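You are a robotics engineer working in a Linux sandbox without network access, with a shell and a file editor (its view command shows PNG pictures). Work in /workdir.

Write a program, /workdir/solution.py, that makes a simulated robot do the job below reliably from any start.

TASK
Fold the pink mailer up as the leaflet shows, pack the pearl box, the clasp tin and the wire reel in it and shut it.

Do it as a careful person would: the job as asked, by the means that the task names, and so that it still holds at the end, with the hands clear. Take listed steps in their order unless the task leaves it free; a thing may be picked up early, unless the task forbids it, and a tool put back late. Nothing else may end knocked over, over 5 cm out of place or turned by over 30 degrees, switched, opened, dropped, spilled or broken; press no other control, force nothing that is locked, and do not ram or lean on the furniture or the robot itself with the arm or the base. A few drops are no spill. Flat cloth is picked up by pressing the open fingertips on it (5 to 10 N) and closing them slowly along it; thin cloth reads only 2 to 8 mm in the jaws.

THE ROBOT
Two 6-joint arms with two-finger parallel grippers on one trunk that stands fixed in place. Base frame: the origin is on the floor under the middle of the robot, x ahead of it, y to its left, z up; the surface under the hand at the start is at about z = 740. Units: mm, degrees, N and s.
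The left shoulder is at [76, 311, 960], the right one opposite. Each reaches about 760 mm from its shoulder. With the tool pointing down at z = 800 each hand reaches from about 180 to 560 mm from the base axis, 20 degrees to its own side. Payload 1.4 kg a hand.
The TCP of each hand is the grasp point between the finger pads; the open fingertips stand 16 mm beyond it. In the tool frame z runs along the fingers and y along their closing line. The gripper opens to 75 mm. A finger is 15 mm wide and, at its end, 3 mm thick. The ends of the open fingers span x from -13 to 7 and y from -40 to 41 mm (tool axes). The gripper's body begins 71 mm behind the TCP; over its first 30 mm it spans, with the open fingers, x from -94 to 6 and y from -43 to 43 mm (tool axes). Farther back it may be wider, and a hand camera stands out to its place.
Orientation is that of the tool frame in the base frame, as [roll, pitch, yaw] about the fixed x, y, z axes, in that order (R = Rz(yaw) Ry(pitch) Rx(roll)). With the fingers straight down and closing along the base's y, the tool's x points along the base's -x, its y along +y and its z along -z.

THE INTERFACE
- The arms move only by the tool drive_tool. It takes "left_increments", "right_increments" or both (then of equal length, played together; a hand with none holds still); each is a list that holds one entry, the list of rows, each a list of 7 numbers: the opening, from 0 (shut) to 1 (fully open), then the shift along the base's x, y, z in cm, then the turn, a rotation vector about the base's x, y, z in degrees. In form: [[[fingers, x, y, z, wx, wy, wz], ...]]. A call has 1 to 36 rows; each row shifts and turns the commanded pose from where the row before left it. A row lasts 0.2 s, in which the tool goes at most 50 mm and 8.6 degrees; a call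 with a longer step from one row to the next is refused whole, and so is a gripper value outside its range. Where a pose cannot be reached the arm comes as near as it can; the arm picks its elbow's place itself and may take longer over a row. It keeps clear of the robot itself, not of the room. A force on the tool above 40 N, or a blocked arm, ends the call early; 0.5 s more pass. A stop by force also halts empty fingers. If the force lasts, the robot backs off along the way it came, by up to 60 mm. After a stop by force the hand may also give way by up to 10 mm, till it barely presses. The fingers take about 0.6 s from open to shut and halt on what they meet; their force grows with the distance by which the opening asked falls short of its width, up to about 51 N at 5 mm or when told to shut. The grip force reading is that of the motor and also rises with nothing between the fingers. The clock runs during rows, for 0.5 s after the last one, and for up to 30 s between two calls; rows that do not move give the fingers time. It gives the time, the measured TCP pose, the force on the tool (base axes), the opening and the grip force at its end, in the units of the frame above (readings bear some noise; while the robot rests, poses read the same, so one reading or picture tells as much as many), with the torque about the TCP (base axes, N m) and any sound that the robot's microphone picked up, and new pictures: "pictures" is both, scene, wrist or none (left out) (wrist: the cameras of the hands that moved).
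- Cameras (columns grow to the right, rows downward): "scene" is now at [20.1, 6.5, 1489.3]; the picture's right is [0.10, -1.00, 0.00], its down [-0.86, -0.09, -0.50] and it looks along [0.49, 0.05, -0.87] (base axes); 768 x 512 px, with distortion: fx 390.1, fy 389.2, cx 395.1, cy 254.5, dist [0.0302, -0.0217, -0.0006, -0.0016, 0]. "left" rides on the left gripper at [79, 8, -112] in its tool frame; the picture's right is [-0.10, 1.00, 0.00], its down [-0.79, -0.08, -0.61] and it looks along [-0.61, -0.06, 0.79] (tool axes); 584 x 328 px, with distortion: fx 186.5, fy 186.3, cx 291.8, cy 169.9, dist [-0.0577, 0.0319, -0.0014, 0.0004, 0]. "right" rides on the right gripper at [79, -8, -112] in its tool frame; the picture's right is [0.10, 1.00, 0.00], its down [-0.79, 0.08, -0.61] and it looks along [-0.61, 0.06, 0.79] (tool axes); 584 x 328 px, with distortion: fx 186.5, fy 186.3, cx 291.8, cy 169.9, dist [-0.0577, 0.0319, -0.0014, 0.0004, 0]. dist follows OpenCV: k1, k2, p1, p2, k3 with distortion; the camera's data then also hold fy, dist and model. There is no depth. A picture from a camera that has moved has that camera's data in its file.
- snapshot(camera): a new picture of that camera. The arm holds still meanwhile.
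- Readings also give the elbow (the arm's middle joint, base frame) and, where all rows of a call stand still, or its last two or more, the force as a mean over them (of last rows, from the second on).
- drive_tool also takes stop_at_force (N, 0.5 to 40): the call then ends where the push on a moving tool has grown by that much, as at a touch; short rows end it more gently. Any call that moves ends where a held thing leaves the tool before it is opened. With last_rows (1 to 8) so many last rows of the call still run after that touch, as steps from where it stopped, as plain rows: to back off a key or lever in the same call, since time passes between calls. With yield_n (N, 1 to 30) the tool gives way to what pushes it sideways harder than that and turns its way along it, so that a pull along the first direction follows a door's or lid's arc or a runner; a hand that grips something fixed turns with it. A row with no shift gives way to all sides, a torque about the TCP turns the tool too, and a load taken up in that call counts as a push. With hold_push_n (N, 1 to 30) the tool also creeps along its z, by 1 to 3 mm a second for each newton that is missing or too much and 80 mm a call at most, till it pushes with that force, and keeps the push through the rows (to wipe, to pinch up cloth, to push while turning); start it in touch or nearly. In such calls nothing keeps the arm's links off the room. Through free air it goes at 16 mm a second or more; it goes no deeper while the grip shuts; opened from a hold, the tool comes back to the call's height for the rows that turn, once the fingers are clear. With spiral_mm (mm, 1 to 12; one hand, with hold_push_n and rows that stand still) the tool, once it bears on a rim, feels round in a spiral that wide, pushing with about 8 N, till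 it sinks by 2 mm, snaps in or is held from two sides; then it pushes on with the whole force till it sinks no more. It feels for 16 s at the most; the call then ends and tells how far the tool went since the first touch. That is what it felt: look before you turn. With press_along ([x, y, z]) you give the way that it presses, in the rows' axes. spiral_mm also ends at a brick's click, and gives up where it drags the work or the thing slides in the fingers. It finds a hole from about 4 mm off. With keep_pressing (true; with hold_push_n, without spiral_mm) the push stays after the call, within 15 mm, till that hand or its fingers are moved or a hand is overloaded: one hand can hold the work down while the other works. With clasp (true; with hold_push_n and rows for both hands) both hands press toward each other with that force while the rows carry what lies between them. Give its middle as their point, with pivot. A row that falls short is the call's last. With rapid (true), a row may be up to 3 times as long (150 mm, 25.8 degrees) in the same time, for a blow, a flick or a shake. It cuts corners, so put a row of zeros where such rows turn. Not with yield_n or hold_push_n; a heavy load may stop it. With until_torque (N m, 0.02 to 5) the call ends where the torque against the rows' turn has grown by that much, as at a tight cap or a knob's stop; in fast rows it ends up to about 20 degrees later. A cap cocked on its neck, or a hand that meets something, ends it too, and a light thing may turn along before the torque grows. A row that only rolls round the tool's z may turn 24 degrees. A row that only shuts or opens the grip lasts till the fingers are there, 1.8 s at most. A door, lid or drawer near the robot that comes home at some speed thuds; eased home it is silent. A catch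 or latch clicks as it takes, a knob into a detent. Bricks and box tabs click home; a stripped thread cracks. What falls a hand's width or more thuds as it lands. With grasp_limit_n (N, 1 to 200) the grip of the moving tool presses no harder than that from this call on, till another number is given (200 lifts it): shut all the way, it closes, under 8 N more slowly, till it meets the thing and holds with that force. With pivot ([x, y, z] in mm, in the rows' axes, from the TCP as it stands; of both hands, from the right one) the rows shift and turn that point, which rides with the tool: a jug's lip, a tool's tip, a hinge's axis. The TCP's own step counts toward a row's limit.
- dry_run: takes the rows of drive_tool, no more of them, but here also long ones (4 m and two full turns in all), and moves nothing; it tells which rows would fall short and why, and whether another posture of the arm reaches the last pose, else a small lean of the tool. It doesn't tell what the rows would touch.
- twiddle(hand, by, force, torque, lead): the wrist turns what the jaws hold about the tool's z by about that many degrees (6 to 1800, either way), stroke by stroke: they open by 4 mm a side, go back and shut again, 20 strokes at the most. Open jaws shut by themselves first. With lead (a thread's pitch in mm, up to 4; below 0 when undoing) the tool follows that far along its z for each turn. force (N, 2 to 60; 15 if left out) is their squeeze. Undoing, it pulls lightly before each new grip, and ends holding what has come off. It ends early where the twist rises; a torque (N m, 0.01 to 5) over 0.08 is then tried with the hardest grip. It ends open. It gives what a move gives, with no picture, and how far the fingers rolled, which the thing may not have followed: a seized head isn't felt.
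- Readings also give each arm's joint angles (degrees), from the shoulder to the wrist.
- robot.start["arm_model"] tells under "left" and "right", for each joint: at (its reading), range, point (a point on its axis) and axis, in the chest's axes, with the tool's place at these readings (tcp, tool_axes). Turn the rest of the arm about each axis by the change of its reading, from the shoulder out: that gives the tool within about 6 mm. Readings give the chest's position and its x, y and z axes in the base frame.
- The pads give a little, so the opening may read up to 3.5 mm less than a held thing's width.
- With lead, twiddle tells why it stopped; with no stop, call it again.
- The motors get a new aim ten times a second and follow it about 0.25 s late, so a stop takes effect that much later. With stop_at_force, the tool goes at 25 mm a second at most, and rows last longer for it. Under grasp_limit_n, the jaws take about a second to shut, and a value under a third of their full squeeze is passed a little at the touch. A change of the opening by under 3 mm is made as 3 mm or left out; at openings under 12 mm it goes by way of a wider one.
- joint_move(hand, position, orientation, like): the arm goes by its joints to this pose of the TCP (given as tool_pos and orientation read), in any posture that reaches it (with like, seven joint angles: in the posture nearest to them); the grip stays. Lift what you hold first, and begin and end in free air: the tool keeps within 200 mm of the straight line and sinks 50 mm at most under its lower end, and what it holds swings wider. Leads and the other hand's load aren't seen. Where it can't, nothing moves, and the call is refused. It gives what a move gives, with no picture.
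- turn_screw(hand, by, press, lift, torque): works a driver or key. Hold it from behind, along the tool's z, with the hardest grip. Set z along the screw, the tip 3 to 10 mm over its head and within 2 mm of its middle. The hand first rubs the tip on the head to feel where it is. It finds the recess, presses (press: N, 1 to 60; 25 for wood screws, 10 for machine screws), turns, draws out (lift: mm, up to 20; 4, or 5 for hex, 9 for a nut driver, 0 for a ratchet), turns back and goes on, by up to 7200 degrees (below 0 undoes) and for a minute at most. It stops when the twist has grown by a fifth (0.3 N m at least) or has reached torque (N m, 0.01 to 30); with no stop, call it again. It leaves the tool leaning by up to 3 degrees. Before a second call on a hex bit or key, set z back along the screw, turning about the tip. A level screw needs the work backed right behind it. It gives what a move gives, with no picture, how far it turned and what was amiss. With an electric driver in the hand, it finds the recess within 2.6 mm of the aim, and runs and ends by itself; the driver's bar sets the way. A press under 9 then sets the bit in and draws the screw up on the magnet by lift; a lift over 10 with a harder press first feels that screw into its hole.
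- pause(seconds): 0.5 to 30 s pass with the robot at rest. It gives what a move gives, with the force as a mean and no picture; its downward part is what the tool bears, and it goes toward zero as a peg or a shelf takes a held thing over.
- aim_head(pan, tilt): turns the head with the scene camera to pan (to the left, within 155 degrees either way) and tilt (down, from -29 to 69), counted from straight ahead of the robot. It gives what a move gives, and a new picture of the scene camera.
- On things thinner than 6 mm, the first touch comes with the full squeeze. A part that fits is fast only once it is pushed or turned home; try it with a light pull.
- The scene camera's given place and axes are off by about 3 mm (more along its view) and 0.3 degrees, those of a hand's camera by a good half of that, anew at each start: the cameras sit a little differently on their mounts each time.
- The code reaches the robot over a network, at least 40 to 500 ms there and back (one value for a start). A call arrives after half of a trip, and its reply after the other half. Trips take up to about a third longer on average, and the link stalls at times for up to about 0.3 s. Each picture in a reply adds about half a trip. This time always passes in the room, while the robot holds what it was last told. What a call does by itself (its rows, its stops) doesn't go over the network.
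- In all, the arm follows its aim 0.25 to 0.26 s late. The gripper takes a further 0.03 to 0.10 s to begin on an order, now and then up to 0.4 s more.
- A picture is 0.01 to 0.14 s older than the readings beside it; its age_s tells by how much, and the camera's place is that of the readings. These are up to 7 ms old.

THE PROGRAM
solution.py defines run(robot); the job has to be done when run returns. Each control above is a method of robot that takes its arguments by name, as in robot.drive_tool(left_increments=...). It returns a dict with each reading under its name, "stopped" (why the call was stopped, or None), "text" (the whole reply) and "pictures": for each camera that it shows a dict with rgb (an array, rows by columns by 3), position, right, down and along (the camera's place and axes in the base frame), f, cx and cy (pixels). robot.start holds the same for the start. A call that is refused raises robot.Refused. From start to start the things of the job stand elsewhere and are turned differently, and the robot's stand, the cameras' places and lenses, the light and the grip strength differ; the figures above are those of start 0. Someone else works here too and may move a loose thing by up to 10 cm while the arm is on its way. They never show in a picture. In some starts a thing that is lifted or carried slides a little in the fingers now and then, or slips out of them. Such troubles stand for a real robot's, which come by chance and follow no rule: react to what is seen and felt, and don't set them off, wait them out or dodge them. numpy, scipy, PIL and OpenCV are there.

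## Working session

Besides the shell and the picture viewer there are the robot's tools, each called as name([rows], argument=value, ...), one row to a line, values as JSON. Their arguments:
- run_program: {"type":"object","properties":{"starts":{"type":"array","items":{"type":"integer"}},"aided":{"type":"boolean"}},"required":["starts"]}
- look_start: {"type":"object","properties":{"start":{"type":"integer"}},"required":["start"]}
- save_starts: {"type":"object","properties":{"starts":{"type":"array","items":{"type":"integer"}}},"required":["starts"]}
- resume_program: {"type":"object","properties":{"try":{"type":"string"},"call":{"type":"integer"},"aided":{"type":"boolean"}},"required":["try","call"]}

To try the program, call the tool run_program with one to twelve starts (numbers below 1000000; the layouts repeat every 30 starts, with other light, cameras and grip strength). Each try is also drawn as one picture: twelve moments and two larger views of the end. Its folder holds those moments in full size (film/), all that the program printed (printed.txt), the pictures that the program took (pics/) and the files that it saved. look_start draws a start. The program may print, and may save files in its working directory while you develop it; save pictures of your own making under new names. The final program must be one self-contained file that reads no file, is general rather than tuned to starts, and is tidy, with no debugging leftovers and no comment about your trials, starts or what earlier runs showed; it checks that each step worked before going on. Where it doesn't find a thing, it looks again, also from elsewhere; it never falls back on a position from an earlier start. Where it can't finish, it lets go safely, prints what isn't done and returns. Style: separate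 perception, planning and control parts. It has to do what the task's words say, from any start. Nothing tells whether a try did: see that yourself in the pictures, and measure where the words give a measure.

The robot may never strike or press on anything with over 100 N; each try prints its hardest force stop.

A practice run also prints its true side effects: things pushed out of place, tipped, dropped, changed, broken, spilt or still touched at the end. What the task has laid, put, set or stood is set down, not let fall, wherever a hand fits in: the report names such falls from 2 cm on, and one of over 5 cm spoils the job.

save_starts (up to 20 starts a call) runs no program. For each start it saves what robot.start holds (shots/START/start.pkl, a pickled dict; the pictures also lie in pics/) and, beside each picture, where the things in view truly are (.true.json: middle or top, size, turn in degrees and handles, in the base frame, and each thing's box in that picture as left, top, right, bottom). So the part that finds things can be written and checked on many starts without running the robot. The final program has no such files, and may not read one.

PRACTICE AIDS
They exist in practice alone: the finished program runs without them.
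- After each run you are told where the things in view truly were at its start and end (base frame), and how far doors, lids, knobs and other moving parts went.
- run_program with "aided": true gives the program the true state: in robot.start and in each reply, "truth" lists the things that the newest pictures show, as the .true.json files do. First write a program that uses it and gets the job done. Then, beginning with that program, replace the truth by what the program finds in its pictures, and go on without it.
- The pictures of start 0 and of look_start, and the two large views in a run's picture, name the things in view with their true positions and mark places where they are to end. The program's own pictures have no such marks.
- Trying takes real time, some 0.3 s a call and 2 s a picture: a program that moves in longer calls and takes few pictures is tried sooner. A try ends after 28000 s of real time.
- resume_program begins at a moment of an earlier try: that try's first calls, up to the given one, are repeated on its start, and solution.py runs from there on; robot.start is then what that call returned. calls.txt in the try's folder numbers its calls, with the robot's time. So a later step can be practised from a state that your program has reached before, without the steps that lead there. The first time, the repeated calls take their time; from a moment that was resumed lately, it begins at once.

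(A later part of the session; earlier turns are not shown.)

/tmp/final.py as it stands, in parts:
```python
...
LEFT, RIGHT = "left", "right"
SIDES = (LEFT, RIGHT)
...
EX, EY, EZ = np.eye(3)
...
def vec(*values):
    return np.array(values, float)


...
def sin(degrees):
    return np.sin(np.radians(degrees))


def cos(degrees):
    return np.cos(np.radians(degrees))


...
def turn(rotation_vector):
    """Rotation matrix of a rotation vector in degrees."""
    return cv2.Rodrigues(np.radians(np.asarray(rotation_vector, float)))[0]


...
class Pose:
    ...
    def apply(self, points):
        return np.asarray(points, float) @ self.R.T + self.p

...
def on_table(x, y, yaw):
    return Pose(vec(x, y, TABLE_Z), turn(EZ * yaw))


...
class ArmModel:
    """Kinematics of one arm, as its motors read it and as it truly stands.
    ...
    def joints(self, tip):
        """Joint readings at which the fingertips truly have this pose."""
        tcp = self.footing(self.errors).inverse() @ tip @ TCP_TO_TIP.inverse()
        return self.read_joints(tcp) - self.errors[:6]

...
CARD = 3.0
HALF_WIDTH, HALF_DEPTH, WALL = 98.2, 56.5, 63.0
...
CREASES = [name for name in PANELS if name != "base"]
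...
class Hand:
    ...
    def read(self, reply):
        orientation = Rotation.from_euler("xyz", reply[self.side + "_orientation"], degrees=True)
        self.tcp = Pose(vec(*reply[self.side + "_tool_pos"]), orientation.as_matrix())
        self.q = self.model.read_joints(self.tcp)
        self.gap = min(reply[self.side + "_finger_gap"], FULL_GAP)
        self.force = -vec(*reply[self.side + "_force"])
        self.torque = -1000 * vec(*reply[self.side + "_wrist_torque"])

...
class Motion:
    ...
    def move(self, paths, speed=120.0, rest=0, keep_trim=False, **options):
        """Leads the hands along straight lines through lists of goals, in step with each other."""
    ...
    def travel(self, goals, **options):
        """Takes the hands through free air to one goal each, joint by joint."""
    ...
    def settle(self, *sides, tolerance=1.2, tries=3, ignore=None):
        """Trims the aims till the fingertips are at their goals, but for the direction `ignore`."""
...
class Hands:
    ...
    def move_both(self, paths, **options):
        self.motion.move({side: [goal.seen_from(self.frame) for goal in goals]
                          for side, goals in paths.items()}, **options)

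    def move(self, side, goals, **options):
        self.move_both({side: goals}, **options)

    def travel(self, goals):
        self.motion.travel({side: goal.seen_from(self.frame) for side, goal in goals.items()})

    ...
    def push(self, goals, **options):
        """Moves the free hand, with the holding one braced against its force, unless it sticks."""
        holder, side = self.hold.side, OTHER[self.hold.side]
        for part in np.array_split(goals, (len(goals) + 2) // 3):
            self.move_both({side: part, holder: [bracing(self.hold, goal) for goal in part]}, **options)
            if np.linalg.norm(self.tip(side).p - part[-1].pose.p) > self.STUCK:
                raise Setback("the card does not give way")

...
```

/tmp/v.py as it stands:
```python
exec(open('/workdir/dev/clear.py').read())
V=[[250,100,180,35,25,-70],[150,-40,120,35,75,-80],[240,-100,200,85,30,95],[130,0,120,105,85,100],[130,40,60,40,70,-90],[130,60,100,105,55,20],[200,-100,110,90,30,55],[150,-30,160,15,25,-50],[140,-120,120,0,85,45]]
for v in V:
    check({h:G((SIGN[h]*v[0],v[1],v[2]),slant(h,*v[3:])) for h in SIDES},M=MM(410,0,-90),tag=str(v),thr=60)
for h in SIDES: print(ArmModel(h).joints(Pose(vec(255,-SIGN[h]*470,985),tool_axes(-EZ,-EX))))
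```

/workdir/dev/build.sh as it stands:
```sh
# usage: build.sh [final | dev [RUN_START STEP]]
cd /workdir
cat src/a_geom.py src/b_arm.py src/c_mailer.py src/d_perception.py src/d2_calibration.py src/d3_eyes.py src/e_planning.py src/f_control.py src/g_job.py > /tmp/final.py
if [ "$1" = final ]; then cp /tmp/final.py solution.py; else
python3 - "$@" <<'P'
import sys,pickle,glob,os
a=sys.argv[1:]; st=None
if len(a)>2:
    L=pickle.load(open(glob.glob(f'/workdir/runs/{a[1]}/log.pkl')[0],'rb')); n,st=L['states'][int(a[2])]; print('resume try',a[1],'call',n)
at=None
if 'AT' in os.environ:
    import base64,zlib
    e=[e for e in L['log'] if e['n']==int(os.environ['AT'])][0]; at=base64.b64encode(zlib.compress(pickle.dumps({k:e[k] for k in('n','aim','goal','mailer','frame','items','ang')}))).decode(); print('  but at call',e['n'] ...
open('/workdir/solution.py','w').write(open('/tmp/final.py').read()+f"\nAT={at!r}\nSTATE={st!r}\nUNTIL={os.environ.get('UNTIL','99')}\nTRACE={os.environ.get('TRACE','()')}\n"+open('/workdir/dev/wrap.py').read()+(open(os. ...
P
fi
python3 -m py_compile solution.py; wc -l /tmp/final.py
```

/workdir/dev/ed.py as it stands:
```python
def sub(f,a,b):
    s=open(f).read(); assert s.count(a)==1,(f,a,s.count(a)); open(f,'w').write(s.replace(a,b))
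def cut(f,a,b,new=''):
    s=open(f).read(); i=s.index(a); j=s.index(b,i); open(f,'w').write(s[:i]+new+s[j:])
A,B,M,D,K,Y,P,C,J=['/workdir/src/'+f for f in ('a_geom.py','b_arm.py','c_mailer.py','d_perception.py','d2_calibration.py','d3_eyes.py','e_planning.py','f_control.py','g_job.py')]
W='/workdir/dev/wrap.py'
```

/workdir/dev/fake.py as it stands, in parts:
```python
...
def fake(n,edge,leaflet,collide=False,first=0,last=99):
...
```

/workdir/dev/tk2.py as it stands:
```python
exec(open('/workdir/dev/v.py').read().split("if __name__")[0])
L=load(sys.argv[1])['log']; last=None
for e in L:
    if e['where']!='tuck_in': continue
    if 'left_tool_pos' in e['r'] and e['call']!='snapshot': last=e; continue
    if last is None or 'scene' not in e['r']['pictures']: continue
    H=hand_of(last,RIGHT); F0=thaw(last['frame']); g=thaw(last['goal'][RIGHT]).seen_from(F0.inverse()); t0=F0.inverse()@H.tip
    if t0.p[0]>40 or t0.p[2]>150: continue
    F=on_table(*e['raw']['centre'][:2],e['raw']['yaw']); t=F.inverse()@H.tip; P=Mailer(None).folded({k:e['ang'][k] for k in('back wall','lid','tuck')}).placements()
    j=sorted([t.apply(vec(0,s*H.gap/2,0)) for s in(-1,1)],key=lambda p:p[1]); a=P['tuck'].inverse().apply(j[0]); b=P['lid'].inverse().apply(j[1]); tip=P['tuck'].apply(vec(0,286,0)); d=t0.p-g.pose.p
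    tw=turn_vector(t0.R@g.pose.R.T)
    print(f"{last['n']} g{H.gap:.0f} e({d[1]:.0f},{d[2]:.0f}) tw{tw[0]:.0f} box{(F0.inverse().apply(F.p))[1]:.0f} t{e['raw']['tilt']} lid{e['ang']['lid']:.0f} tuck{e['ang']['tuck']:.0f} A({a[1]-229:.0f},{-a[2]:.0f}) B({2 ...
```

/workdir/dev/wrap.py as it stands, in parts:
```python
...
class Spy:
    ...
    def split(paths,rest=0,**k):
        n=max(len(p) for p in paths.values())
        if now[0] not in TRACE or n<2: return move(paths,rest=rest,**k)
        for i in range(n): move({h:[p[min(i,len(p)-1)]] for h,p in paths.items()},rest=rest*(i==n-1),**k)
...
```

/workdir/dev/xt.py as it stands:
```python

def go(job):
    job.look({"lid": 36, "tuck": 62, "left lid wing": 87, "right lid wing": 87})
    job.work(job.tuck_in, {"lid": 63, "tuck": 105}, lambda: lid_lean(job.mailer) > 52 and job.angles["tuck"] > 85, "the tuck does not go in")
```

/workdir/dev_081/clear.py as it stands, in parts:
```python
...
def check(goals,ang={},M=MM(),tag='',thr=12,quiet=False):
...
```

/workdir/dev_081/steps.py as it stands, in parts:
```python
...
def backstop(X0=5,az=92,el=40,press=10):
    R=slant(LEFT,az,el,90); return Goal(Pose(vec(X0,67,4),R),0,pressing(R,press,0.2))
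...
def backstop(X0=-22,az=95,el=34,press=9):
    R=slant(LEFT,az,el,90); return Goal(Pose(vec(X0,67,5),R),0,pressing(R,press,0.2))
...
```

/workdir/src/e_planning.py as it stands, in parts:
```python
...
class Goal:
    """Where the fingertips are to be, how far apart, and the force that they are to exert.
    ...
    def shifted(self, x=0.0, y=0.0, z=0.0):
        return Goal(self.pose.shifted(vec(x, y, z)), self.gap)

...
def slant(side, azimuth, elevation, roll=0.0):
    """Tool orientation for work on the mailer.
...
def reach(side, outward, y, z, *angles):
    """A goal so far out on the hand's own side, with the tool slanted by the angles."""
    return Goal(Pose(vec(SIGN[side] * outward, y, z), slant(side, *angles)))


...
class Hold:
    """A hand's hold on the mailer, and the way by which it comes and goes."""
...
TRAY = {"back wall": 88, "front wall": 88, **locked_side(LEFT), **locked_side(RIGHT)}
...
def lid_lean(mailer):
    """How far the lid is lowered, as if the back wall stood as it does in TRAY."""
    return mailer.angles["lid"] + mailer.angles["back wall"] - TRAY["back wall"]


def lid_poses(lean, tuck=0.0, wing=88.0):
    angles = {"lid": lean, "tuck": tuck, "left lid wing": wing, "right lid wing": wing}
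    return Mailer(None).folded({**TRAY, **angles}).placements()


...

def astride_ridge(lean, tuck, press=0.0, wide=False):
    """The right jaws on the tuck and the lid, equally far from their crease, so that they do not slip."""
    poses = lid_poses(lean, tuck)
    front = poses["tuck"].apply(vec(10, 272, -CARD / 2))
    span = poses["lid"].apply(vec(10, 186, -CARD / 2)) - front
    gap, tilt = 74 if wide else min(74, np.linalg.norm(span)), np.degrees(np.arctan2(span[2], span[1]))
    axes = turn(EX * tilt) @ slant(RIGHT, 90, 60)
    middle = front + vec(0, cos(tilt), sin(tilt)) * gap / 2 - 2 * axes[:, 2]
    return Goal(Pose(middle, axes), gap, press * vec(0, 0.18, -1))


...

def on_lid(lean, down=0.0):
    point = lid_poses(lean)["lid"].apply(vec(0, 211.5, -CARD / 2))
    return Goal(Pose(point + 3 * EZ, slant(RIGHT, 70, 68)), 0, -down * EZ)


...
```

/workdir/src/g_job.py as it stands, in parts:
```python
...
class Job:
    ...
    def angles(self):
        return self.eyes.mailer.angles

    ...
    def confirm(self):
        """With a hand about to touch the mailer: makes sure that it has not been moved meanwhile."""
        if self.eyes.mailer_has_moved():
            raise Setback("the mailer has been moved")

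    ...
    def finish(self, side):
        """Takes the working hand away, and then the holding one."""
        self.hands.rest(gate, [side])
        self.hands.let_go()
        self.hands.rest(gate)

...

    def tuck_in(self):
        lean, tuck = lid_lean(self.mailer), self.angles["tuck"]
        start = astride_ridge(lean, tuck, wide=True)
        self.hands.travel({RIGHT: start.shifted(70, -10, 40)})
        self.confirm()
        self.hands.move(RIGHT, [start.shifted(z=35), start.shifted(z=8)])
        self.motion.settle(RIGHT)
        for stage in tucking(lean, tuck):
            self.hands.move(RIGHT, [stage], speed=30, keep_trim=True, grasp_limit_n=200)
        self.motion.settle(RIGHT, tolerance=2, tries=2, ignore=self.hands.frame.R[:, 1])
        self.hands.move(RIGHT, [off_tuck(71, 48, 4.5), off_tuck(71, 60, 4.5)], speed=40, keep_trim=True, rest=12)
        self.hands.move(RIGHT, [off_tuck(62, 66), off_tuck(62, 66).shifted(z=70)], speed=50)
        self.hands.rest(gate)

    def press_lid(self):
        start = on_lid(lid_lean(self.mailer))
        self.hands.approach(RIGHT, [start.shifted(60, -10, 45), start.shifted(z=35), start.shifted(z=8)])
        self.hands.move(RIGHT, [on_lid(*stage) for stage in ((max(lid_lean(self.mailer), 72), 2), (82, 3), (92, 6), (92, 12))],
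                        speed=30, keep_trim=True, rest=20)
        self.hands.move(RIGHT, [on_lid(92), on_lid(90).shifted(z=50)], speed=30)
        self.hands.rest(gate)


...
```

```bash
cd /workdir && sed -n '/^def MM/,/^import itertools/p' dev/clear.py | head -60; cat > /tmp/ed1.py <<'E'
exec(open('/workdir/dev/ed.py').read())
cut(P,"def astride_ridge(","def on_lid(",'''def behind_box():
    """The left finger's flank behind the back wall, to keep the box from sliding away."""
    spot = reach(LEFT, 35, HALF_DEPTH + 6, 50, 84, 32)
    return Hold(LEFT, spot, [spot.shifted(-130, 12, 50), spot.shifted(-70, 12, 15), spot.shifted(y=9)])


def astride_ridge(lean, tuck, down=0.0, inward=0.0, wide=False):
    """The right jaws across the tuck's crease, one on the tuck and one on the lid."""
    poses = lid_poses(lean, tuck)
    front = poses["tuck"].apply(vec(-5, 270, -CARD / 2))
    span = poses["lid"].apply(vec(-5, 173, -CARD / 2)) - front
    gap, tilt = (74, -10) if wide else (np.linalg.norm(span), np.degrees(np.arctan2(span[2], span[1])))
    axes = turn(EX * tilt) @ slant(RIGHT, 90, 56)
    middle = front + vec(0, cos(tilt), sin(tilt)) * gap / 2 - 2 * axes[:, 2]
    return Goal(Pose(middle, axes), gap, vec(0, inward, -down))


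def tucking(lean, tuck):
    """The jaws curl the tuck in behind the front wall while they lower the lid."""
    high = min(lean + 3, 56)
    return [astride_ridge(lean + 3, tuck + 10, 1, 0.4, True), astride_ridge(max(high, 44), 86, 2, 1.2, True)] + [
        astride_ridge(max(high, angle), *stage) for angle, *stage in
        ((48, 94, 2.5, 1.8), (50, 106, 3, 2.6), (51, 118, 3.2, 3.2), (59, 118, 3.6, 3.2), (68, 115, 4, 3))]


def off_tuck(lean, down=0.0):
    """One of the open jaws keeps the lid down, and the other has let the tuck spring to the front wall."""
    axes, gap = turn(EX * 7) @ slant(RIGHT, 90, 56), 72
    spot = lid_poses(lean)["lid"].apply(vec(-5, 173, -CARD / 2))
    return Goal(Pose(spot - vec(0, cos(7), sin(7)) * gap / 2 - 2 * axes[:, 2], axes), gap, -down * EZ)


''')
sub(J,"""        self.hands.move(RIGHT, [off_tuck(71, 48, 4.5), off_tuck(71, 60, 4.5)], speed=40, keep_trim=True, rest=12)
        self.hands.move(RIGHT, [off_tuck(62, 66), off_tuck(62, 66).shifted(z=70)], speed=50)""",
"""        self.hands.move(RIGHT, [off_tuck(70, 4.5)], speed=40, keep_trim=True, rest=12)
        self.hands.move(RIGHT, [off_tuck(62), off_tuck(62).shifted(z=70)], speed=50)""")
E
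python3 /tmp/ed1.py; sh dev/build.sh final
cat > /tmp/e2.py <<'E'
exec(open('/workdir/dev/fake.py').read().split("if __name__")[0])
m=ArmModel(LEFT)
for F in (on_table(447,0,-89),on_table(455,0,-93)):
  for az,el,roll in ((84,32,0),(75,32,0),(70,35,0),(84,40,0),(75,25,90),(80,30,60),(84,32,30),(84,32,-30)):
    g=reach(LEFT,35,62.5,50,az,el,roll)
    r=[(round(d),n) for d,n in check({LEFT:g,RIGHT:astride_ridge(48,94)},{**dict.fromkeys(CREASES,0),**TRAY,'lid':45,'tuck':90,'left lid wing':88,'right lid wing':88},F,quiet=True) if 'joint' not in n and not n.startswith('r.f')][:5]
    print(az,el,roll,m.joints(F@g.pose),r)
E
python3 /tmp/e2.py
```

```text
def MM(cx=400,cy=0,yaw=-90): return Pose(vec(cx,cy,740),turn(EZ*yaw))
def _box(x,y,z,st=9):
    g=[np.linspace(a,b,max(2,int((b-a)/st)+2)) for a,b in (x,y,z)]
    P=np.stack(np.meshgrid(*g),-1).reshape(-1,3); m=np.zeros(len(P),bool)
    for k,(a,b) in enumerate((x,y,z)): m|=(P[:,k]==a)|(P[:,k]==b)
    return P[m]
def _cyl(a,b,r,st=12):
    a=vec(*a);b=vec(*b);d=unit(b-a);u=unit(np.cross(d,vec(.3,.5,.81)));v=np.cross(d,u)
    return np.array([a+(b-a)*t+r*(u*cos(p)+v*sin(p)) for t in np.linspace(0,1,int(np.linalg.norm(b-a)/st)+2) for p in np.linspace(0,360,max(4,int(6.3*r/st)),endpoint=False)])
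import functools
@functools.lru_cache(None)
def hand_parts(h,gap):
    def fing(ds):
        F=[]
        for d in ds:
            th=3+d*0.17
            for x in np.linspace(-5-0.95*d,4,int(d/7)+3):
                for y in (0,th):
                    F+=[(x,gap/2+y,-d),(x,-gap/2-y,-d)]
        return np.array(F)
    cy=-8*SIGN[h]
    return dict(tip=fing([0,4,8]),finger=fing(np.linspace(16,87,13)),body=_box((-97,3),(-43,43),(-117,-87)),motor=_cyl((-47,0,-117),(-47,0,-215),31),
                cam=np.vstack([_box((62,92),(cy-13,cy+13),(-150,-124)),_cyl((-20,0,-150),(70,cy,-138),5)]))
def hand_pts(h,g,M):
    m=ArmModel(h); w=M@g.pose; q=m.joints(w); pts=m.chain(q)[0]; Mi=M.inverse()
    P={k:g.pose.apply(v) for k,v in hand_parts(h,g.gap).items()}
    P['wrist']=Mi.apply(_cyl(pts[4]+0.35*(pts[4]-pts[3]),pts[3]+0.4*(pts[3]-pts[4]),36)); P['fore']=Mi.apply(_cyl(pts[3],pts[3]+0.8*(pts[2]-pts[3]),36,18))
    ax=m.chain(q)[1][4]*-SIGN[h]
    P['j5']=Mi.apply(_cyl(pts[4]+ax*30,pts[4]+ax*100,31))
    return P,q
def pdist(P,name,pose):
    L=pose.inverse().apply(P); O=PANELS[name].outline[:,:2]; A=O; B=np.roll(O,-1,0); E=B-A; D=L[:,None,:2]-A
    t=np.clip((D*E).sum(-1)/(E*E).sum(-1),0,1); d=np.linalg.norm(D-t[...,None]*E,axis=-1).min(1)
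    ins=(((A[:,1]>L[:,1:2])!=(B[:,1]>L[:,1:2]))&(L[:,:1]<A[:,0]+(L[:,1:2]-A[:,1])*E[:,0]/(E[:,1]+1e-9))).sum(1)%2==1
    d[ins]=0; r=np.hypot(d,L[:,2]).min()-1.5
    z=L[ins,2]
    if len(z) and z.min()<0<z.max() and r<5: r=-min(-z.min(),z.max())
    return r
def check(goals,ang={},M=MM(),tag='',thr=12,quiet=False):
    from scipy.spatial import cKDTree
    pl=Mailer(M).folded(ang).placements(); H={}; out=[]; o=''
    OL={n:pl[n].apply(PANELS[n].outline) for n in PANELS}; lo={n:v.min(0) for n,v in OL.items()}; hi={n:v.max(0) for n,v in OL.items()}
    for h,g in goals.items():
        H[h],q=hand_pts(h,g,M); m=ArmModel(h); w=g.seen_from(M); d=1.06*m.wind_up(q,w.force,w.pose.apply(w.contact))
        mg=min(m.margin(w.pose),(q+d-JOINT_LOW).min(),(JOINT_HIGH-q-d).min(),q[2]-35)
        o+=f' {h[0]} q{q} mg{mg:.0f} wind{np.linalg.norm(m.read_tcp(q).p-m.read_tcp(q+d).p):.0f}'; out.append((mg+5,h[0]+'.joint'))
        for k,P in H[h].items():
            if k=='tip': continue
            lo_,hi_=P.min(0),P.max(0)
            if k!='finger': out.append((P[:,2].min(),f'{h[0]}.{k}-table'))
            W=M.apply(P); out.append((np.hypot(np.maximum(W[:,0]-156,0),np.maximum(abs(W[:,2]-886)-7,0)).min(),f'{h[0]}.{k}-plate'))
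            for n in PANELS:
                if ((lo[n]-hi_)>35).any() or ((lo_-hi[n])>35).any(): continue
                if k=='finger' and pl[n].apply(PANELS[n].outline)[:,2].max()<4: continue
                out.append((pdist(P,n,pl[n])+(5 if k=='finger' else 0),f'{h[0]}.{k}-{n}'))
    if len(H)==2:
        T={k:cKDTree(v) for k,v in H[RIGHT].items()}
        for a,P in H[LEFT].items():
            for b in T: out.append((T[b].query(P)[0].min()-10,f'{a}-{b}'))
    for h,g in goals.items():
2328 /tmp/final.py
84 32 0 [ 17.  47.  94.   5.  39. -49.] [(-3, 'l.finger-back wall'), (-2, 'l.finger-left lid wing'), (-2, 'l.finger-lid'), (4, 'l.body-left lid wing'), (4, 'l.body-lid')]
75 32 0 [ 19.  43. 103.  -9.  46. -37.] [(-12, 'l.finger-left lid wing'), (-5, 'l.finger-lid'), (-5, 'l.body-lid'), (-3, 'l.body-left lid wing'), (-1, 'l.finger-back wall')]
70 35 0 [ 20.  42. 105. -10.  52. -33.] [(-17, 'l.body-lid'), (-12, 'l.body-left lid wing'), (-6, 'l.finger-left lid wing'), (-5, 'l.finger-lid'), (0, 'l.finger-back wall')]
84 40 0 [ 20.  47.  88.  16.  47. -52.] [(-1, 'l.finger-lid'), (0, 'l.finger-back wall'), (1, 'l.body-left lid wing'), (1, 'l.body-lid'), (5, 'body-finger')]
75 25 90 [ 12.  56.  96. -17.  37.  51.] [(-29, 'l.finger-left lid wing'), (-10, 'l.finger-back wall'), (-7, 'l.finger-lid'), (-2, 'l.finger-left inner wall'), (2, 'l.finger-left wall top')]
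80 30 60 [14. 54. 88.  2. 38. 13.] [(-1, 'l.finger-lid'), (-1, 'l.finger-back wall'), (1, 'l.finger-left lid wing'), (6, 'l.finger-left inner wall'), (6, 'l.finger-left wall top')]
84 32 30 [ 16.  51.  86.  10.  39. -21.] [(-1, 'l.finger-lid'), (-1, 'l.finger-back wall'), (6, 'l.body-lid'), (6, 'l.body-left lid wing'), (8, 'l.finger-left lid wing')]
84 32 -30 [ 18.  44. 102.  -0.  40. -78.] [(-16, 'l.finger-left lid wing'), (-13, 'l.body-tuck'), (-11, 'l.body-lid'), (-9, 'l.body-left lid wing'), (-3, 'l.finger-back wall')]
84 32 0 [ 17.  51.  85.  15.  37. -55.] [(-3, 'l.finger-back wall'), (-2, 'l.finger-left lid wing'), (-2, 'l.finger-lid'), (4, 'l.body-left lid wing'), (4, 'l.body-lid')]
75 32 0 [ 18.  47.  96.  -1.  43. -42.] [(-12, 'l.finger-left lid wing'), (-5, 'l.finger-lid'), (-5, 'l.body-lid'), (-3, 'l.body-left lid wing'), (-1, 'l.finger-back wall')]
70 35 0 [ 20.  45.  98.  -3.  49. -38.] [(-17, 'l.body-lid'), (-12, 'l.body-left lid wing'), (-6, 'l.finger-left lid wing'), (-5, 'l.finger-lid'), (0, 'l.finger-back wall')]
84 40 0 [ 19.  51.  80.  25.  45. -57.] [(-1, 'l.finger-lid'), (0, 'l.finger-back wall'), (1, 'l.body-left lid wing'), (1, 'l.body-lid'), (5, 'body-finger')]
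75 25 90 [12. 60. 87. -7. 34. 46.] [(-29, 'l.finger-left lid wing'), (-10, 'l.finger-back wall'), (-7, 'l.finger-lid'), (-2, 'l.finger-left inner wall'), (2, 'l.finger-left wall top')]
80 30 60 [14. 58. 78. 12. 36.  7.] [(-1, 'l.finger-lid'), (-1, 'l.finger-back wall'), (1, 'l.finger-left lid wing'), (6, 'l.finger-left inner wall'), (6, 'l.finger-left wall top')]
84 32 30 [ 16.  56.  76.  20.  37. -27.] [(-1, 'l.finger-lid'), (-1, 'l.finger-back wall'), (6, 'l.body-lid'), (6, 'l.body-left lid wing'), (8, 'l.finger-left lid wing')]
84 32 -30 [ 18.  47.  94.   9.  38. -84.] [(-16, 'l.finger-left lid wing'), (-13, 'l.body-tuck'), (-11, 'l.body-lid'), (-9, 'l.body-left lid wing'), (-3, 'l.finger-back wall')]
```

```bash
cd /workdir && cat > /tmp/e2.py <<'E'
exec(open('/workdir/dev/fake.py').read().split("if __name__")[0])
m=ArmModel(LEFT)
for F in (on_table(447,0,-89),on_table(456,0,-93)):
  for o,az,el,roll in ((30,96,32,30),(30,100,32,15),(20,100,32,30),(20,104,32,15),(20,100,26,30),(10,100,26,30)):
    g=reach(LEFT,o,62.5,48,az,el,roll)
    r=[(round(d),n) for d,n in check({LEFT:g,RIGHT:astride_ridge(68,115)},{**dict.fromkeys(CREASES,0),**TRAY,'lid':45,'tuck':90,'left lid wing':88,'right lid wing':88},F,quiet=True) if 'joint' not in n and not n.startswith('r.')][:6]
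    print(o,az,el,roll,m.joints(F@g.pose),r)
E
python3 /tmp/e2.py
```

```text
30 96 32 30 [ 16.  61.  66.  36.  34. -40.] [(2, 'l.finger-lid'), (3, 'l.finger-back wall'), (13, 'l.body-left lid wing'), (13, 'l.body-lid'), (14, 'l.finger-left lid wing'), (22, 'l.finger-left inner wall')]
30 100 32 15 [ 17.  61.  64.  43.  33. -61.] [(5, 'l.finger-lid'), (5, 'l.finger-back wall'), (14, 'l.finger-left lid wing'), (17, 'l.body-left lid wing'), (17, 'l.body-lid'), (20, 'l.finger-left inner wall')]
20 100 32 30 [ 17.  65.  57.  45.  33. -45.] [(4, 'l.finger-back wall'), (4, 'l.finger-lid'), (13, 'l.body-left lid wing'), (13, 'l.body-lid'), (21, 'l.finger-left lid wing'), (29, 'l.finger-left inner wall')]
20 104 32 15 [ 18.  67.  53.  53.  32. -66.] [(5, 'l.finger-back wall'), (5, 'l.finger-lid'), (13, 'l.body-left lid wing'), (13, 'l.body-lid'), (21, 'l.finger-left lid wing'), (27, 'l.finger-left inner wall')]
20 100 26 30 [ 16.  66.  59.  42.  27. -45.] [(4, 'l.finger-lid'), (5, 'l.finger-back wall'), (12, 'l.body-left lid wing'), (12, 'l.body-lid'), (16, 'l.finger-left lid wing'), (21, 'l.cam-table')]
10 100 26 30 [ 17.  66.  58.  40.  27. -43.] [(4, 'l.finger-lid'), (5, 'l.finger-back wall'), (9, 'l.body-lid'), (9, 'l.body-left lid wing'), (20, 'l.finger-left lid wing'), (21, 'l.cam-table')]
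30 96 32 30 [ 16.  69.  50.  50.  33. -47.] [(2, 'l.finger-lid'), (3, 'l.finger-back wall'), (13, 'l.body-left lid wing'), (13, 'l.body-lid'), (14, 'l.finger-left lid wing'), (22, 'l.finger-left inner wall')]
30 100 32 15 [ 17.  70.  45.  58.  32. -68.] [(5, 'l.finger-lid'), (5, 'l.finger-back wall'), (14, 'l.finger-left lid wing'), (17, 'l.body-left lid wing'), (17, 'l.body-lid'), (20, 'l.finger-left inner wall')]
20 100 32 30 [ 17.  77.  33.  63.  32. -52.] [(4, 'l.finger-back wall'), (4, 'l.finger-lid'), (13, 'l.body-left lid wing'), (13, 'l.body-lid'), (21, 'l.finger-left lid wing'), (29, 'l.finger-left inner wall')]
20 104 32 15 [ 18.  81.  24.  74.  32. -74.] [(5, 'l.finger-back wall'), (5, 'l.finger-lid'), (13, 'l.body-left lid wing'), (13, 'l.body-lid'), (21, 'l.finger-left lid wing'), (27, 'l.finger-left inner wall')]
20 100 26 30 [ 16.  78.  34.  62.  26. -53.] [(4, 'l.finger-lid'), (5, 'l.finger-back wall'), (12, 'l.body-left lid wing'), (12, 'l.body-lid'), (16, 'l.finger-left lid wing'), (21, 'l.cam-table')]
10 100 26 30 [ 17.  78.  34.  59.  26. -51.] [(4, 'l.finger-lid'), (5, 'l.finger-back wall'), (9, 'l.body-lid'), (9, 'l.body-left lid wing'), (20, 'l.finger-left lid wing'), (21, 'l.cam-table')]
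```

```bash
cd /workdir && cat > /tmp/ed1.py <<'E'
exec(open('/workdir/dev/ed.py').read())
cut(P,"def behind_box(","def astride_ridge(",'''def backstop():
    """The left finger's flank behind the back wall, to keep the box from sliding away."""
    spot = reach(LEFT, 35, HALF_DEPTH + 6, 48, 96, 34, 30)
    return Hold(LEFT, spot, [spot.shifted(-140, 10, 55), spot.shifted(-70, 12, 15), spot.shifted(y=10)])


''')
cut(J,"    def tuck_in(self):","    def press_lid(self):",'''    def tuck_in(self):
        lean, tuck = lid_lean(self.mailer), self.angles["tuck"]
        start, hold = astride_ridge(lean, tuck, wide=True), backstop()
        self.hands.travel({LEFT: hold.way[0], RIGHT: start.shifted(85, -10, 40)})
        self.confirm()
        self.hands.move_both({LEFT: hold.way[1:], RIGHT: [start.shifted(z=35), start.shifted(z=8)]})
        self.motion.settle(*SIDES)
        self.hands.hold = hold
        for stage in tucking(lean, tuck):
            self.hands.push([stage], speed=30, keep_trim=True)
        self.motion.settle(RIGHT, tolerance=2, tries=2, ignore=self.hands.frame.R[:, 1])
        self.hands.push([off_tuck(70, 4.5)], speed=40, keep_trim=True, rest=12)
        self.hands.move(RIGHT, [off_tuck(62), off_tuck(62).shifted(z=70)], speed=50)
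        self.finish(RIGHT)

''')
E
python3 /tmp/ed1.py; AT=607 EXP=dev/xt.py TRACE="(10,)" sh dev/build.sh dev 134_start26 10; sed -i "s/if e\['where'\]!='tuck_in': continue/if e['where'] not in('tuck_in','attempt'): continue/" dev/tk2.py
```

```text
resume try 134_start26 call 540
  but at call 607
2329 /tmp/final.py
```

resume_program(try="134_start26", call=607, aided=true)

```text
start 26: the program ran to its end; ended at 1245 s after 59 calls; force stops 0; side effects: none; picture: runs/139_start26/film.png
truly, at the start (base frame, mm): pink mailer middle [384.0, 91.0, 741.0], turned -101.0 degrees; pearl box middle [293.0, 481.0, 748.0], turned -104.0 degrees; pink mailer inside top [388.0, 91.0, 743.0], turned -101.0 degrees; clasp tin middle [301.0, 369.0, 748.0], turned -86.0 degrees; wire reel middle [452.0, -239.0, 748.0], turned -92.0 degrees; pink mailer right front ear middle [277.0, -10.0, 741.0], turned to -0.0 degrees (shut 90.0, open 0.0); pink mailer right outer wall middle [361.0, -36.0, 741.0], turned to -0.0 degrees (shut 90.0, open 0.0); pink mailer right wall top middle [354.0, -71.0, 741.0], turned to 0.0 degrees (shut 90.0, open 0.0); pink mailer left front ear middle [321.0, 225.0, 741.0], turned to -0.0 degrees (shut 90.0, open 0.0); pink mailer front wall middle [298.0, 108.0, 741.0], turned to 0.0 degrees (shut 90.0, open 0.0); pink mailer right inner wall middle [348.0, -104.0, 741.0], turned to 0.0 degrees (shut 90.0, open 0.0); pink mailer left wall top middle [415.0, 254.0, 741.0], turned to 0.0 degrees (shut 90.0, open 0.0); pink mailer left inner wall middle [421.0, 287.0, 741.0], turned to 0.0 degrees (shut 90.0, open 0.0); pink mailer right back ear middle [448.0, -42.0, 741.0], turned to 0.0 degrees (shut 90.0,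 open 0.0); pink mailer left outer wall middle [408.0, 219.0, 741.0], turned to -0.0 degrees (shut 90.0, open 0.0); pink mailer back wall middle [471.0, 75.0, 741.0], turned to -0.0 degrees (shut 90.0, open 0.0)
truly, at the end (base frame, mm): pink mailer middle [455.0, -6.0, 741.0], turned -83.0 degrees; pearl box middle [453.0, -1.0, 751.0], turned -174.0 degrees; pink mailer inside top [459.0, -5.0, 743.0], turned -83.0 degrees; clasp tin middle [451.0, 55.0, 751.0], turned 174.0 degrees; wire reel middle [464.0, -63.0, 751.0], turned -6.0 degrees; pink mailer right lid wing middle [471.0, -93.0, 839.0], turned to 85.8 degrees (shut 90.0, open 0.0); pink mailer left lid wing middle [450.0, 83.0, 839.0], turned to 86.2 degrees (shut 90.0, open 0.0); pink mailer right wall top middle [466.0, -100.0, 805.0], turned to 83.7 degrees (shut 90.0, open 0.0); pink mailer left wall top middle [443.0, 89.0, 805.0], turned to 81.1 degrees (shut 90.0, open 0.0); pink mailer tuck flap middle [424.0, -9.0, 890.0], turned to 72.0 degrees (shut 90.0, open 0.0); pink mailer right outer wall middle [466.0, -104.0, 773.0], turned to 89.6 degrees (shut 90.0, open 0.0); pink mailer left outer wall middle [443.0, 92.0, 773.0], turned to 89.6 degrees (shut 90.0, open 0.0); pink mailer right inner wall middle [465.0, -96.0, 774.0], turned to 95.6 degrees (shut 90.0, open 0.0); pink mailer left inner wall middle [444.0, 85.0, 775.0], turned to 98.2 degrees (shut 90.0, open 0.0); pink mailer lid middle [480.0, -3.0, 851.0], turned to 31.2 degrees (shut 90.0, open 0.0); pink mailer front wall middle [398.0, -13.0, 773.0], turned to 89.7 degrees (shut 90.0, open 0.0)
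truly, parts that move: pink mailer right front ear turns from 90 (shut) to 0 (open) degrees: -0 at the start, -0 to -0 on the way, -0 at the end; pink mailer right outer wall turns from 90 (shut) to 0 (open) degrees: -0 at the start, -0 to 89.6 on the way, 89.6 at the end; pink mailer right wall top turns from 90 (shut) to 0 (open) degrees: 0 at the start, 0 to 83.7 on the way, 83.7 at the end; pink mailer left front ear turns from 90 (shut) to 0 (open) degrees: -0 at the start, -0 to -0 on the way, -0 at the end; pink mailer front wall turns from 90 (shut) to 0 (open) degrees: 0 at the start, 0 to 89.7 on the way, 89.7 at the end; pink mailer right inner wall turns from 90 (shut) to 0 (open) degrees: 0 at the start, 0 to 95.7 on the way, 95.6 at the end; pink mailer left wall top turns from 90 (shut) to 0 (open) degrees: 0 at the start, 0 to 81.1 on the way, 81.1 at the end; pink mailer left inner wall turns from 90 (shut) to 0 (open) degrees: 0 at the start, 0 to 98.2 on the way, 98.2 at the end
 setback 643 tuck_in the card does not give way
 redo 666 tuck does not go in lid 28/31 tuck 74/72
 redo 666 tuck does not go in lid 28/31 tuck 74/72
FAILED step 10 666 Failure('the tuck does not go in')
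calls 666 t 1244 cpu 4
```

```bash
cd /workdir && python3 dev/tk2.py 139_start26; python3 dev/v.py 139_start26 610 660 l lid | cut -c1-90
```

```text
618 g74 e(-2,-2) tw-0 box2 t0 lid45 tuck61 A(42,5) B(35,9) tip(-74,127)
620 g74 e(0,-2) tw-0 box2 t0 lid45 tuck61 A(41,4) B(38,10) tip(-74,127)
622 g74 e(1,-0) tw-0 box2 t0 lid45 tuck61 A(39,6) B(37,12) tip(-74,127)
624 g74 e(1,4) tw-0 box2 t0 lid45 tuck76 A(44,3) B(48,1) tip(-68,113)
626 g75 e(3,3) tw0 box2 t0 lid46 tuck90 A(43,3) B(58,0) tip(-60,102)
628 g70 e(1,-3) tw-1 box2 t0 lid49 tuck98 A(41,4) B(58,1) tip(-56,90)
630 g62 e(-1,-3) tw-1 box3 t0 lid51 tuck107 A(39,4) B(56,0) tip(-49,82)
632 g54 e(0,-2) tw-1 box5 t0 lid51 tuck118 A(39,4) B(54,0) tip(-39,79)
634 g54 e(6,1) tw1 box6 t0 lid53 tuck123 A(47,5) B(56,-0) tip(-34,75)
636 g56 e(12,4) tw2 box5 t0 lid54 tuck128 A(57,6) B(59,-0) tip(-30,73)
638 g56 e(13,4) tw1 box5 t0 lid54 tuck128 A(58,5) B(61,-0) tip(-29,74)
640 g56 e(15,2) tw0 box5 t0 lid54 tuck131 A(59,6) B(64,-1) tip(-26,74)
642 g70 e(24,5) tw3 box2 t0 lid41 tuck119 A(70,-0) B(70,-1) tip(-34,94)
644 g75 e(-0,-0) tw-0 box4 t0 lid41 tuck113 A(72,-3) B(70,-1) tip(-39,96)
646 g75 e(-3,-2) tw-1 box6 t0 lid34 tuck92 A(70,-14) B(46,-1) tip(-49,124)
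611 tuck_in l[-176 70 105] e[-1 -2 2] F[-1 8 0] g0 => [449, 1] -89 t0 lid45
613 tuck_in l[-175 72 103] e[0 0 0] F[0 0 0] g0 => [449, 1] -89 t0 lid45 => [449, 1] -89 t
616 tuck_in l[-105 73 61] e[0 -2 -2] F[0 -5 0] g0 => [449, 1] -89 t0 lid45
618 tuck_in l[-33 71 48] e[2 -1 0] F[-1 -6 0] g0 => [449, 1] -89 t0 lid45
620 tuck_in l[-35 73 46] e[0 1 -2] F[-1 -5 2] g0 => [449, 1] -89 t0 lid45
622 tuck_in l[-35 73 47] e[0 0 -1] F[1 1 1] g0 => [449, 1] -89 t0 lid45
624 tuck_in l[-37 64 44] e[-2 1 -4] F[0 -3 0] g0 => [449, 1] -89 t0 lid45
626 tuck_in l[-38 64 46] e[-3 1 -2] F[0 -3 0] g0 => [449, 1] -88 t0 lid46
628 tuck_in l[-37 63 45] e[-2 1 -3] F[0 -2 0] g0 => [449, 2] -88 t0 lid49
630 tuck_in l[-37 63 46] e[-2 1 -2] F[0 -6 -1] g0 => [450, 1] -88 t0 lid51
632 tuck_in l[-38 63 46] e[-3 1 -2] F[0 0 0] g0 => [452, 1] -87 t0 lid51
634 tuck_in l[-38 63 47] e[-3 1 -1] F[1 0 0] g0 => [453, 1] -86 t0 lid53
636 tuck_in l[-38 63 46] e[-3 0 -2] F[0 -3 1] g0 => [452, 0] -86 t0 lid54
638 tuck_in l[-38 63 46] e[-3 0 -2] F[0 0 0] g0 => [452, 0] -86 t0 lid54
640 tuck_in l[-38 63 46] e[-3 0 -2] F[1 0 0] g0 => [452, 0] -86 t0 lid54
642 tuck_in l[-38 64 44] e[-3 1 -4] F[0 0 0] g0 => [449, 1] -86 t0 lid41
644 attempt l[-38 64 44] e[-3 1 -4] F[0 0 0] g0 => [451, 2] -87 t0 lid41
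646 attempt l[-38 64 44] e[-3 1 -4] F[0 0 0] g0 => [453, -3] -85 t0 lid34
648 attempt l[-38 64 44] e[-3 1 -4] F[1 0 0] g0 => [455, -6] -83 t0 lid31
650 attempt l[-38 63 44] e[-3 1 -4] F[0 -1 0] g0 => [455, -6] -83 t0 lid31
652 attempt l[-38 64 43] e[0 1 -1] F[0 -1 0] g0 => [455, -6] -83 t0 lid31
654 attempt l[-39 64 40] e[-1 1 -3] F[0 -2 0] g0 => [455, -6] -83 t0 lid31
656 attempt l[-35 74 48] e[0 1 0] F[0 4 -1] g0 => [455, -6] -83 t0 lid31
658 attempt l[-106 75 59] e[-1 0 -4] F[0 -2 0] g0 => [455, -6] -83 t0 lid31
660 attempt l[-177 73 100] e[-2 1 -3] F[1 -7 0] g0
```

```bash
cd /workdir && cat > /tmp/ed1.py <<'E'
exec(open('/workdir/dev/ed.py').read())
sub(P,"astride_ridge(max(high, 44), 86, 2, 1.2, True)","astride_ridge(max(high, 44), 86, 2, 0.9, True)")
sub(P,"((48, 94, 2.5, 1.8), (50, 106, 3, 2.6), (51, 118, 3.2, 3.2), (59, 118, 3.6, 3.2), (68, 115, 4, 3))","((48, 94, 2.3, 1.5), (50, 106, 2.7, 2.2), (51, 118, 3, 2.7), (59, 118, 3.8, 1.7), (68, 115, 4.4, 1.2))")
sub(J,"""            self.hands.push([stage], speed=30, keep_trim=True)
        self.motion.settle(RIGHT, tolerance=2, tries=2, ignore=self.hands.frame.R[:, 1])
""","""            self.hands.push([stage], speed=30, keep_trim=True)
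            if stage.gap < 66:
                self.motion.settle(RIGHT, tolerance=4, tries=1)
""")
E
python3 /tmp/ed1.py; AT=607 EXP=dev/xt.py TRACE="(10,)" sh dev/build.sh dev 134_start26 10
```

```text
resume try 134_start26 call 540
  but at call 607
2330 /tmp/final.py
```

resume_program(try="134_start26", call=607, aided=true)

```text
start 26: the program ran to its end; ended at 1247 s after 59 calls; force stops 0; side effects: none; picture: runs/140_start26/film.png
truly, at the start (base frame, mm): pink mailer middle [384.0, 91.0, 741.0], turned -101.0 degrees; pearl box middle [293.0, 481.0, 748.0], turned -104.0 degrees; pink mailer inside top [388.0, 91.0, 743.0], turned -101.0 degrees; clasp tin middle [301.0, 369.0, 748.0], turned -86.0 degrees; wire reel middle [452.0, -239.0, 748.0], turned -92.0 degrees; pink mailer right front ear middle [277.0, -10.0, 741.0], turned to -0.0 degrees (shut 90.0, open 0.0); pink mailer right outer wall middle [361.0, -36.0, 741.0], turned to -0.0 degrees (shut 90.0, open 0.0); pink mailer right wall top middle [354.0, -71.0, 741.0], turned to 0.0 degrees (shut 90.0, open 0.0); pink mailer left front ear middle [321.0, 225.0, 741.0], turned to -0.0 degrees (shut 90.0, open 0.0); pink mailer front wall middle [298.0, 108.0, 741.0], turned to 0.0 degrees (shut 90.0, open 0.0); pink mailer right inner wall middle [348.0, -104.0, 741.0], turned to 0.0 degrees (shut 90.0, open 0.0); pink mailer left wall top middle [415.0, 254.0, 741.0], turned to 0.0 degrees (shut 90.0, open 0.0); pink mailer left inner wall middle [421.0, 287.0, 741.0], turned to 0.0 degrees (shut 90.0, open 0.0); pink mailer right back ear middle [448.0, -42.0, 741.0], turned to 0.0 degrees (shut 90.0, open 0.0); pink mailer left outer wall middle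 [408.0, 219.0, 741.0], turned to -0.0 degrees (shut 90.0, open 0.0); pink mailer back wall middle [471.0, 75.0, 741.0], turned to -0.0 degrees (shut 90.0, open 0.0)
truly, at the end (base frame, mm): pink mailer middle [455.0, 1.0, 741.0], turned -85.0 degrees; pearl box middle [453.0, 6.0, 751.0], turned -176.0 degrees; clasp tin middle [453.0, 62.0, 751.0], turned 172.0 degrees; pink mailer left wall top middle [447.0, 96.0, 805.0], turned to 81.1 degrees (shut 90.0, open 0.0); pink mailer left lid wing middle [443.0, 88.0, 806.0], turned to 88.5 degrees (shut 90.0, open 0.0); pink mailer right wall top middle [463.0, -94.0, 805.0], turned to 83.7 degrees (shut 90.0, open 0.0); pink mailer right lid wing middle [458.0, -86.0, 806.0], turned to 88.5 degrees (shut 90.0, open 0.0); pink mailer left outer wall middle [447.0, 100.0, 773.0], turned to 89.6 degrees (shut 90.0, open 0.0); pink mailer left inner wall middle [448.0, 92.0, 775.0], turned to 98.2 degrees (shut 90.0, open 0.0); pink mailer right outer wall middle [463.0, -97.0, 773.0], turned to 89.6 degrees (shut 90.0, open 0.0); pink mailer right inner wall middle [463.0, -90.0, 774.0], turned to 95.6 degrees (shut 90.0, open 0.0); pink mailer tuck flap middle [406.0, -3.0, 822.0], turned to 105.0 degrees (shut 90.0, open 0.0); pink mailer lid middle [460.0, 2.0, 827.0], turned to 64.6 degrees (shut 90.0, open 0.0); pink mailer front wall middle [399.0, -3.0, 773.0], turned to 89.6 degrees (shut 90.0, open 0.0)
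truly, parts that move: pink mailer right front ear turns from 90 (shut) to 0 (open) degrees: -0 at the start, -0 to -0 on the way, -0 at the end; pink mailer right outer wall turns from 90 (shut) to 0 (open) degrees: -0 at the start, -0 to 89.6 on the way, 89.6 at the end; pink mailer right wall top turns from 90 (shut) to 0 (open) degrees: 0 at the start, 0 to 83.7 on the way, 83.7 at the end; pink mailer left front ear turns from 90 (shut) to 0 (open) degrees: -0 at the start, -0 to -0 on the way, -0 at the end; pink mailer front wall turns from 90 (shut) to 0 (open) degrees: 0 at the start, 0 to 89.7 on the way, 89.6 at the end; pink mailer right inner wall turns from 90 (shut) to 0 (open) degrees: 0 at the start, 0 to 95.7 on the way, 95.6 at the end; pink mailer left wall top turns from 90 (shut) to 0 (open) degrees: 0 at the start, 0 to 81.1 on the way, 81.1 at the end; pink mailer left inner wall turns from 90 (shut) to 0 (open) degrees: 0 at the start, 0 to 98.2 on the way, 98.2 at the end
DONE calls 666 t 1246 cpu 4
```

```bash
cd /workdir && python3 dev/tk2.py 140_start26
```

```text
618 g74 e(-2,-1) tw-0 box2 t0 lid45 tuck61 A(41,6) B(36,10) tip(-74,127)
620 g74 e(0,-3) tw-0 box2 t0 lid45 tuck61 A(39,4) B(39,11) tip(-74,127)
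622 g74 e(-0,-3) tw-0 box2 t0 lid45 tuck61 A(40,3) B(39,10) tip(-74,127)
624 g74 e(0,-1) tw-0 box2 t0 lid45 tuck61 A(39,6) B(37,12) tip(-74,127)
626 g74 e(-1,7) tw0 box2 t0 lid45 tuck73 A(43,3) B(45,3) tip(-70,116)
628 g74 e(-1,4) tw-0 box2 t0 lid46 tuck83 A(43,2) B(53,-0) tip(-65,107)
630 g70 e(-1,1) tw-1 box2 t0 lid49 tuck92 A(39,3) B(54,3) tip(-61,94)
632 g62 e(-4,1) tw-1 box4 t0 lid51 tuck99 A(37,4) B(50,1) tip(-56,85)
634 g62 e(-3,0) tw-0 box4 t0 lid51 tuck101 A(37,4) B(51,2) tip(-55,84)
636 g54 e(-2,-3) tw-0 box7 t0 lid54 tuck112 A(36,4) B(51,0) tip(-45,74)
638 g54 e(-2,-3) tw-1 box7 t0 lid54 tuck113 A(35,5) B(51,0) tip(-44,74)
640 g54 e(1,-1) tw0 box8 t0 lid59 tuck115 A(40,5) B(51,-0) tip(-42,66)
642 g57 e(3,-0) tw0 box8 t0 lid66 tuck115 A(41,5) B(52,1) tip(-42,53)
644 g72 e(8,-0) tw3 box8 t0 lid65 tuck105 A(39,13) B(56,1) tip(-52,57)
646 g72 e(4,3) tw1 box8 t0 lid65 tuck105 A(28,15) B(52,9) tip(-52,57)
```

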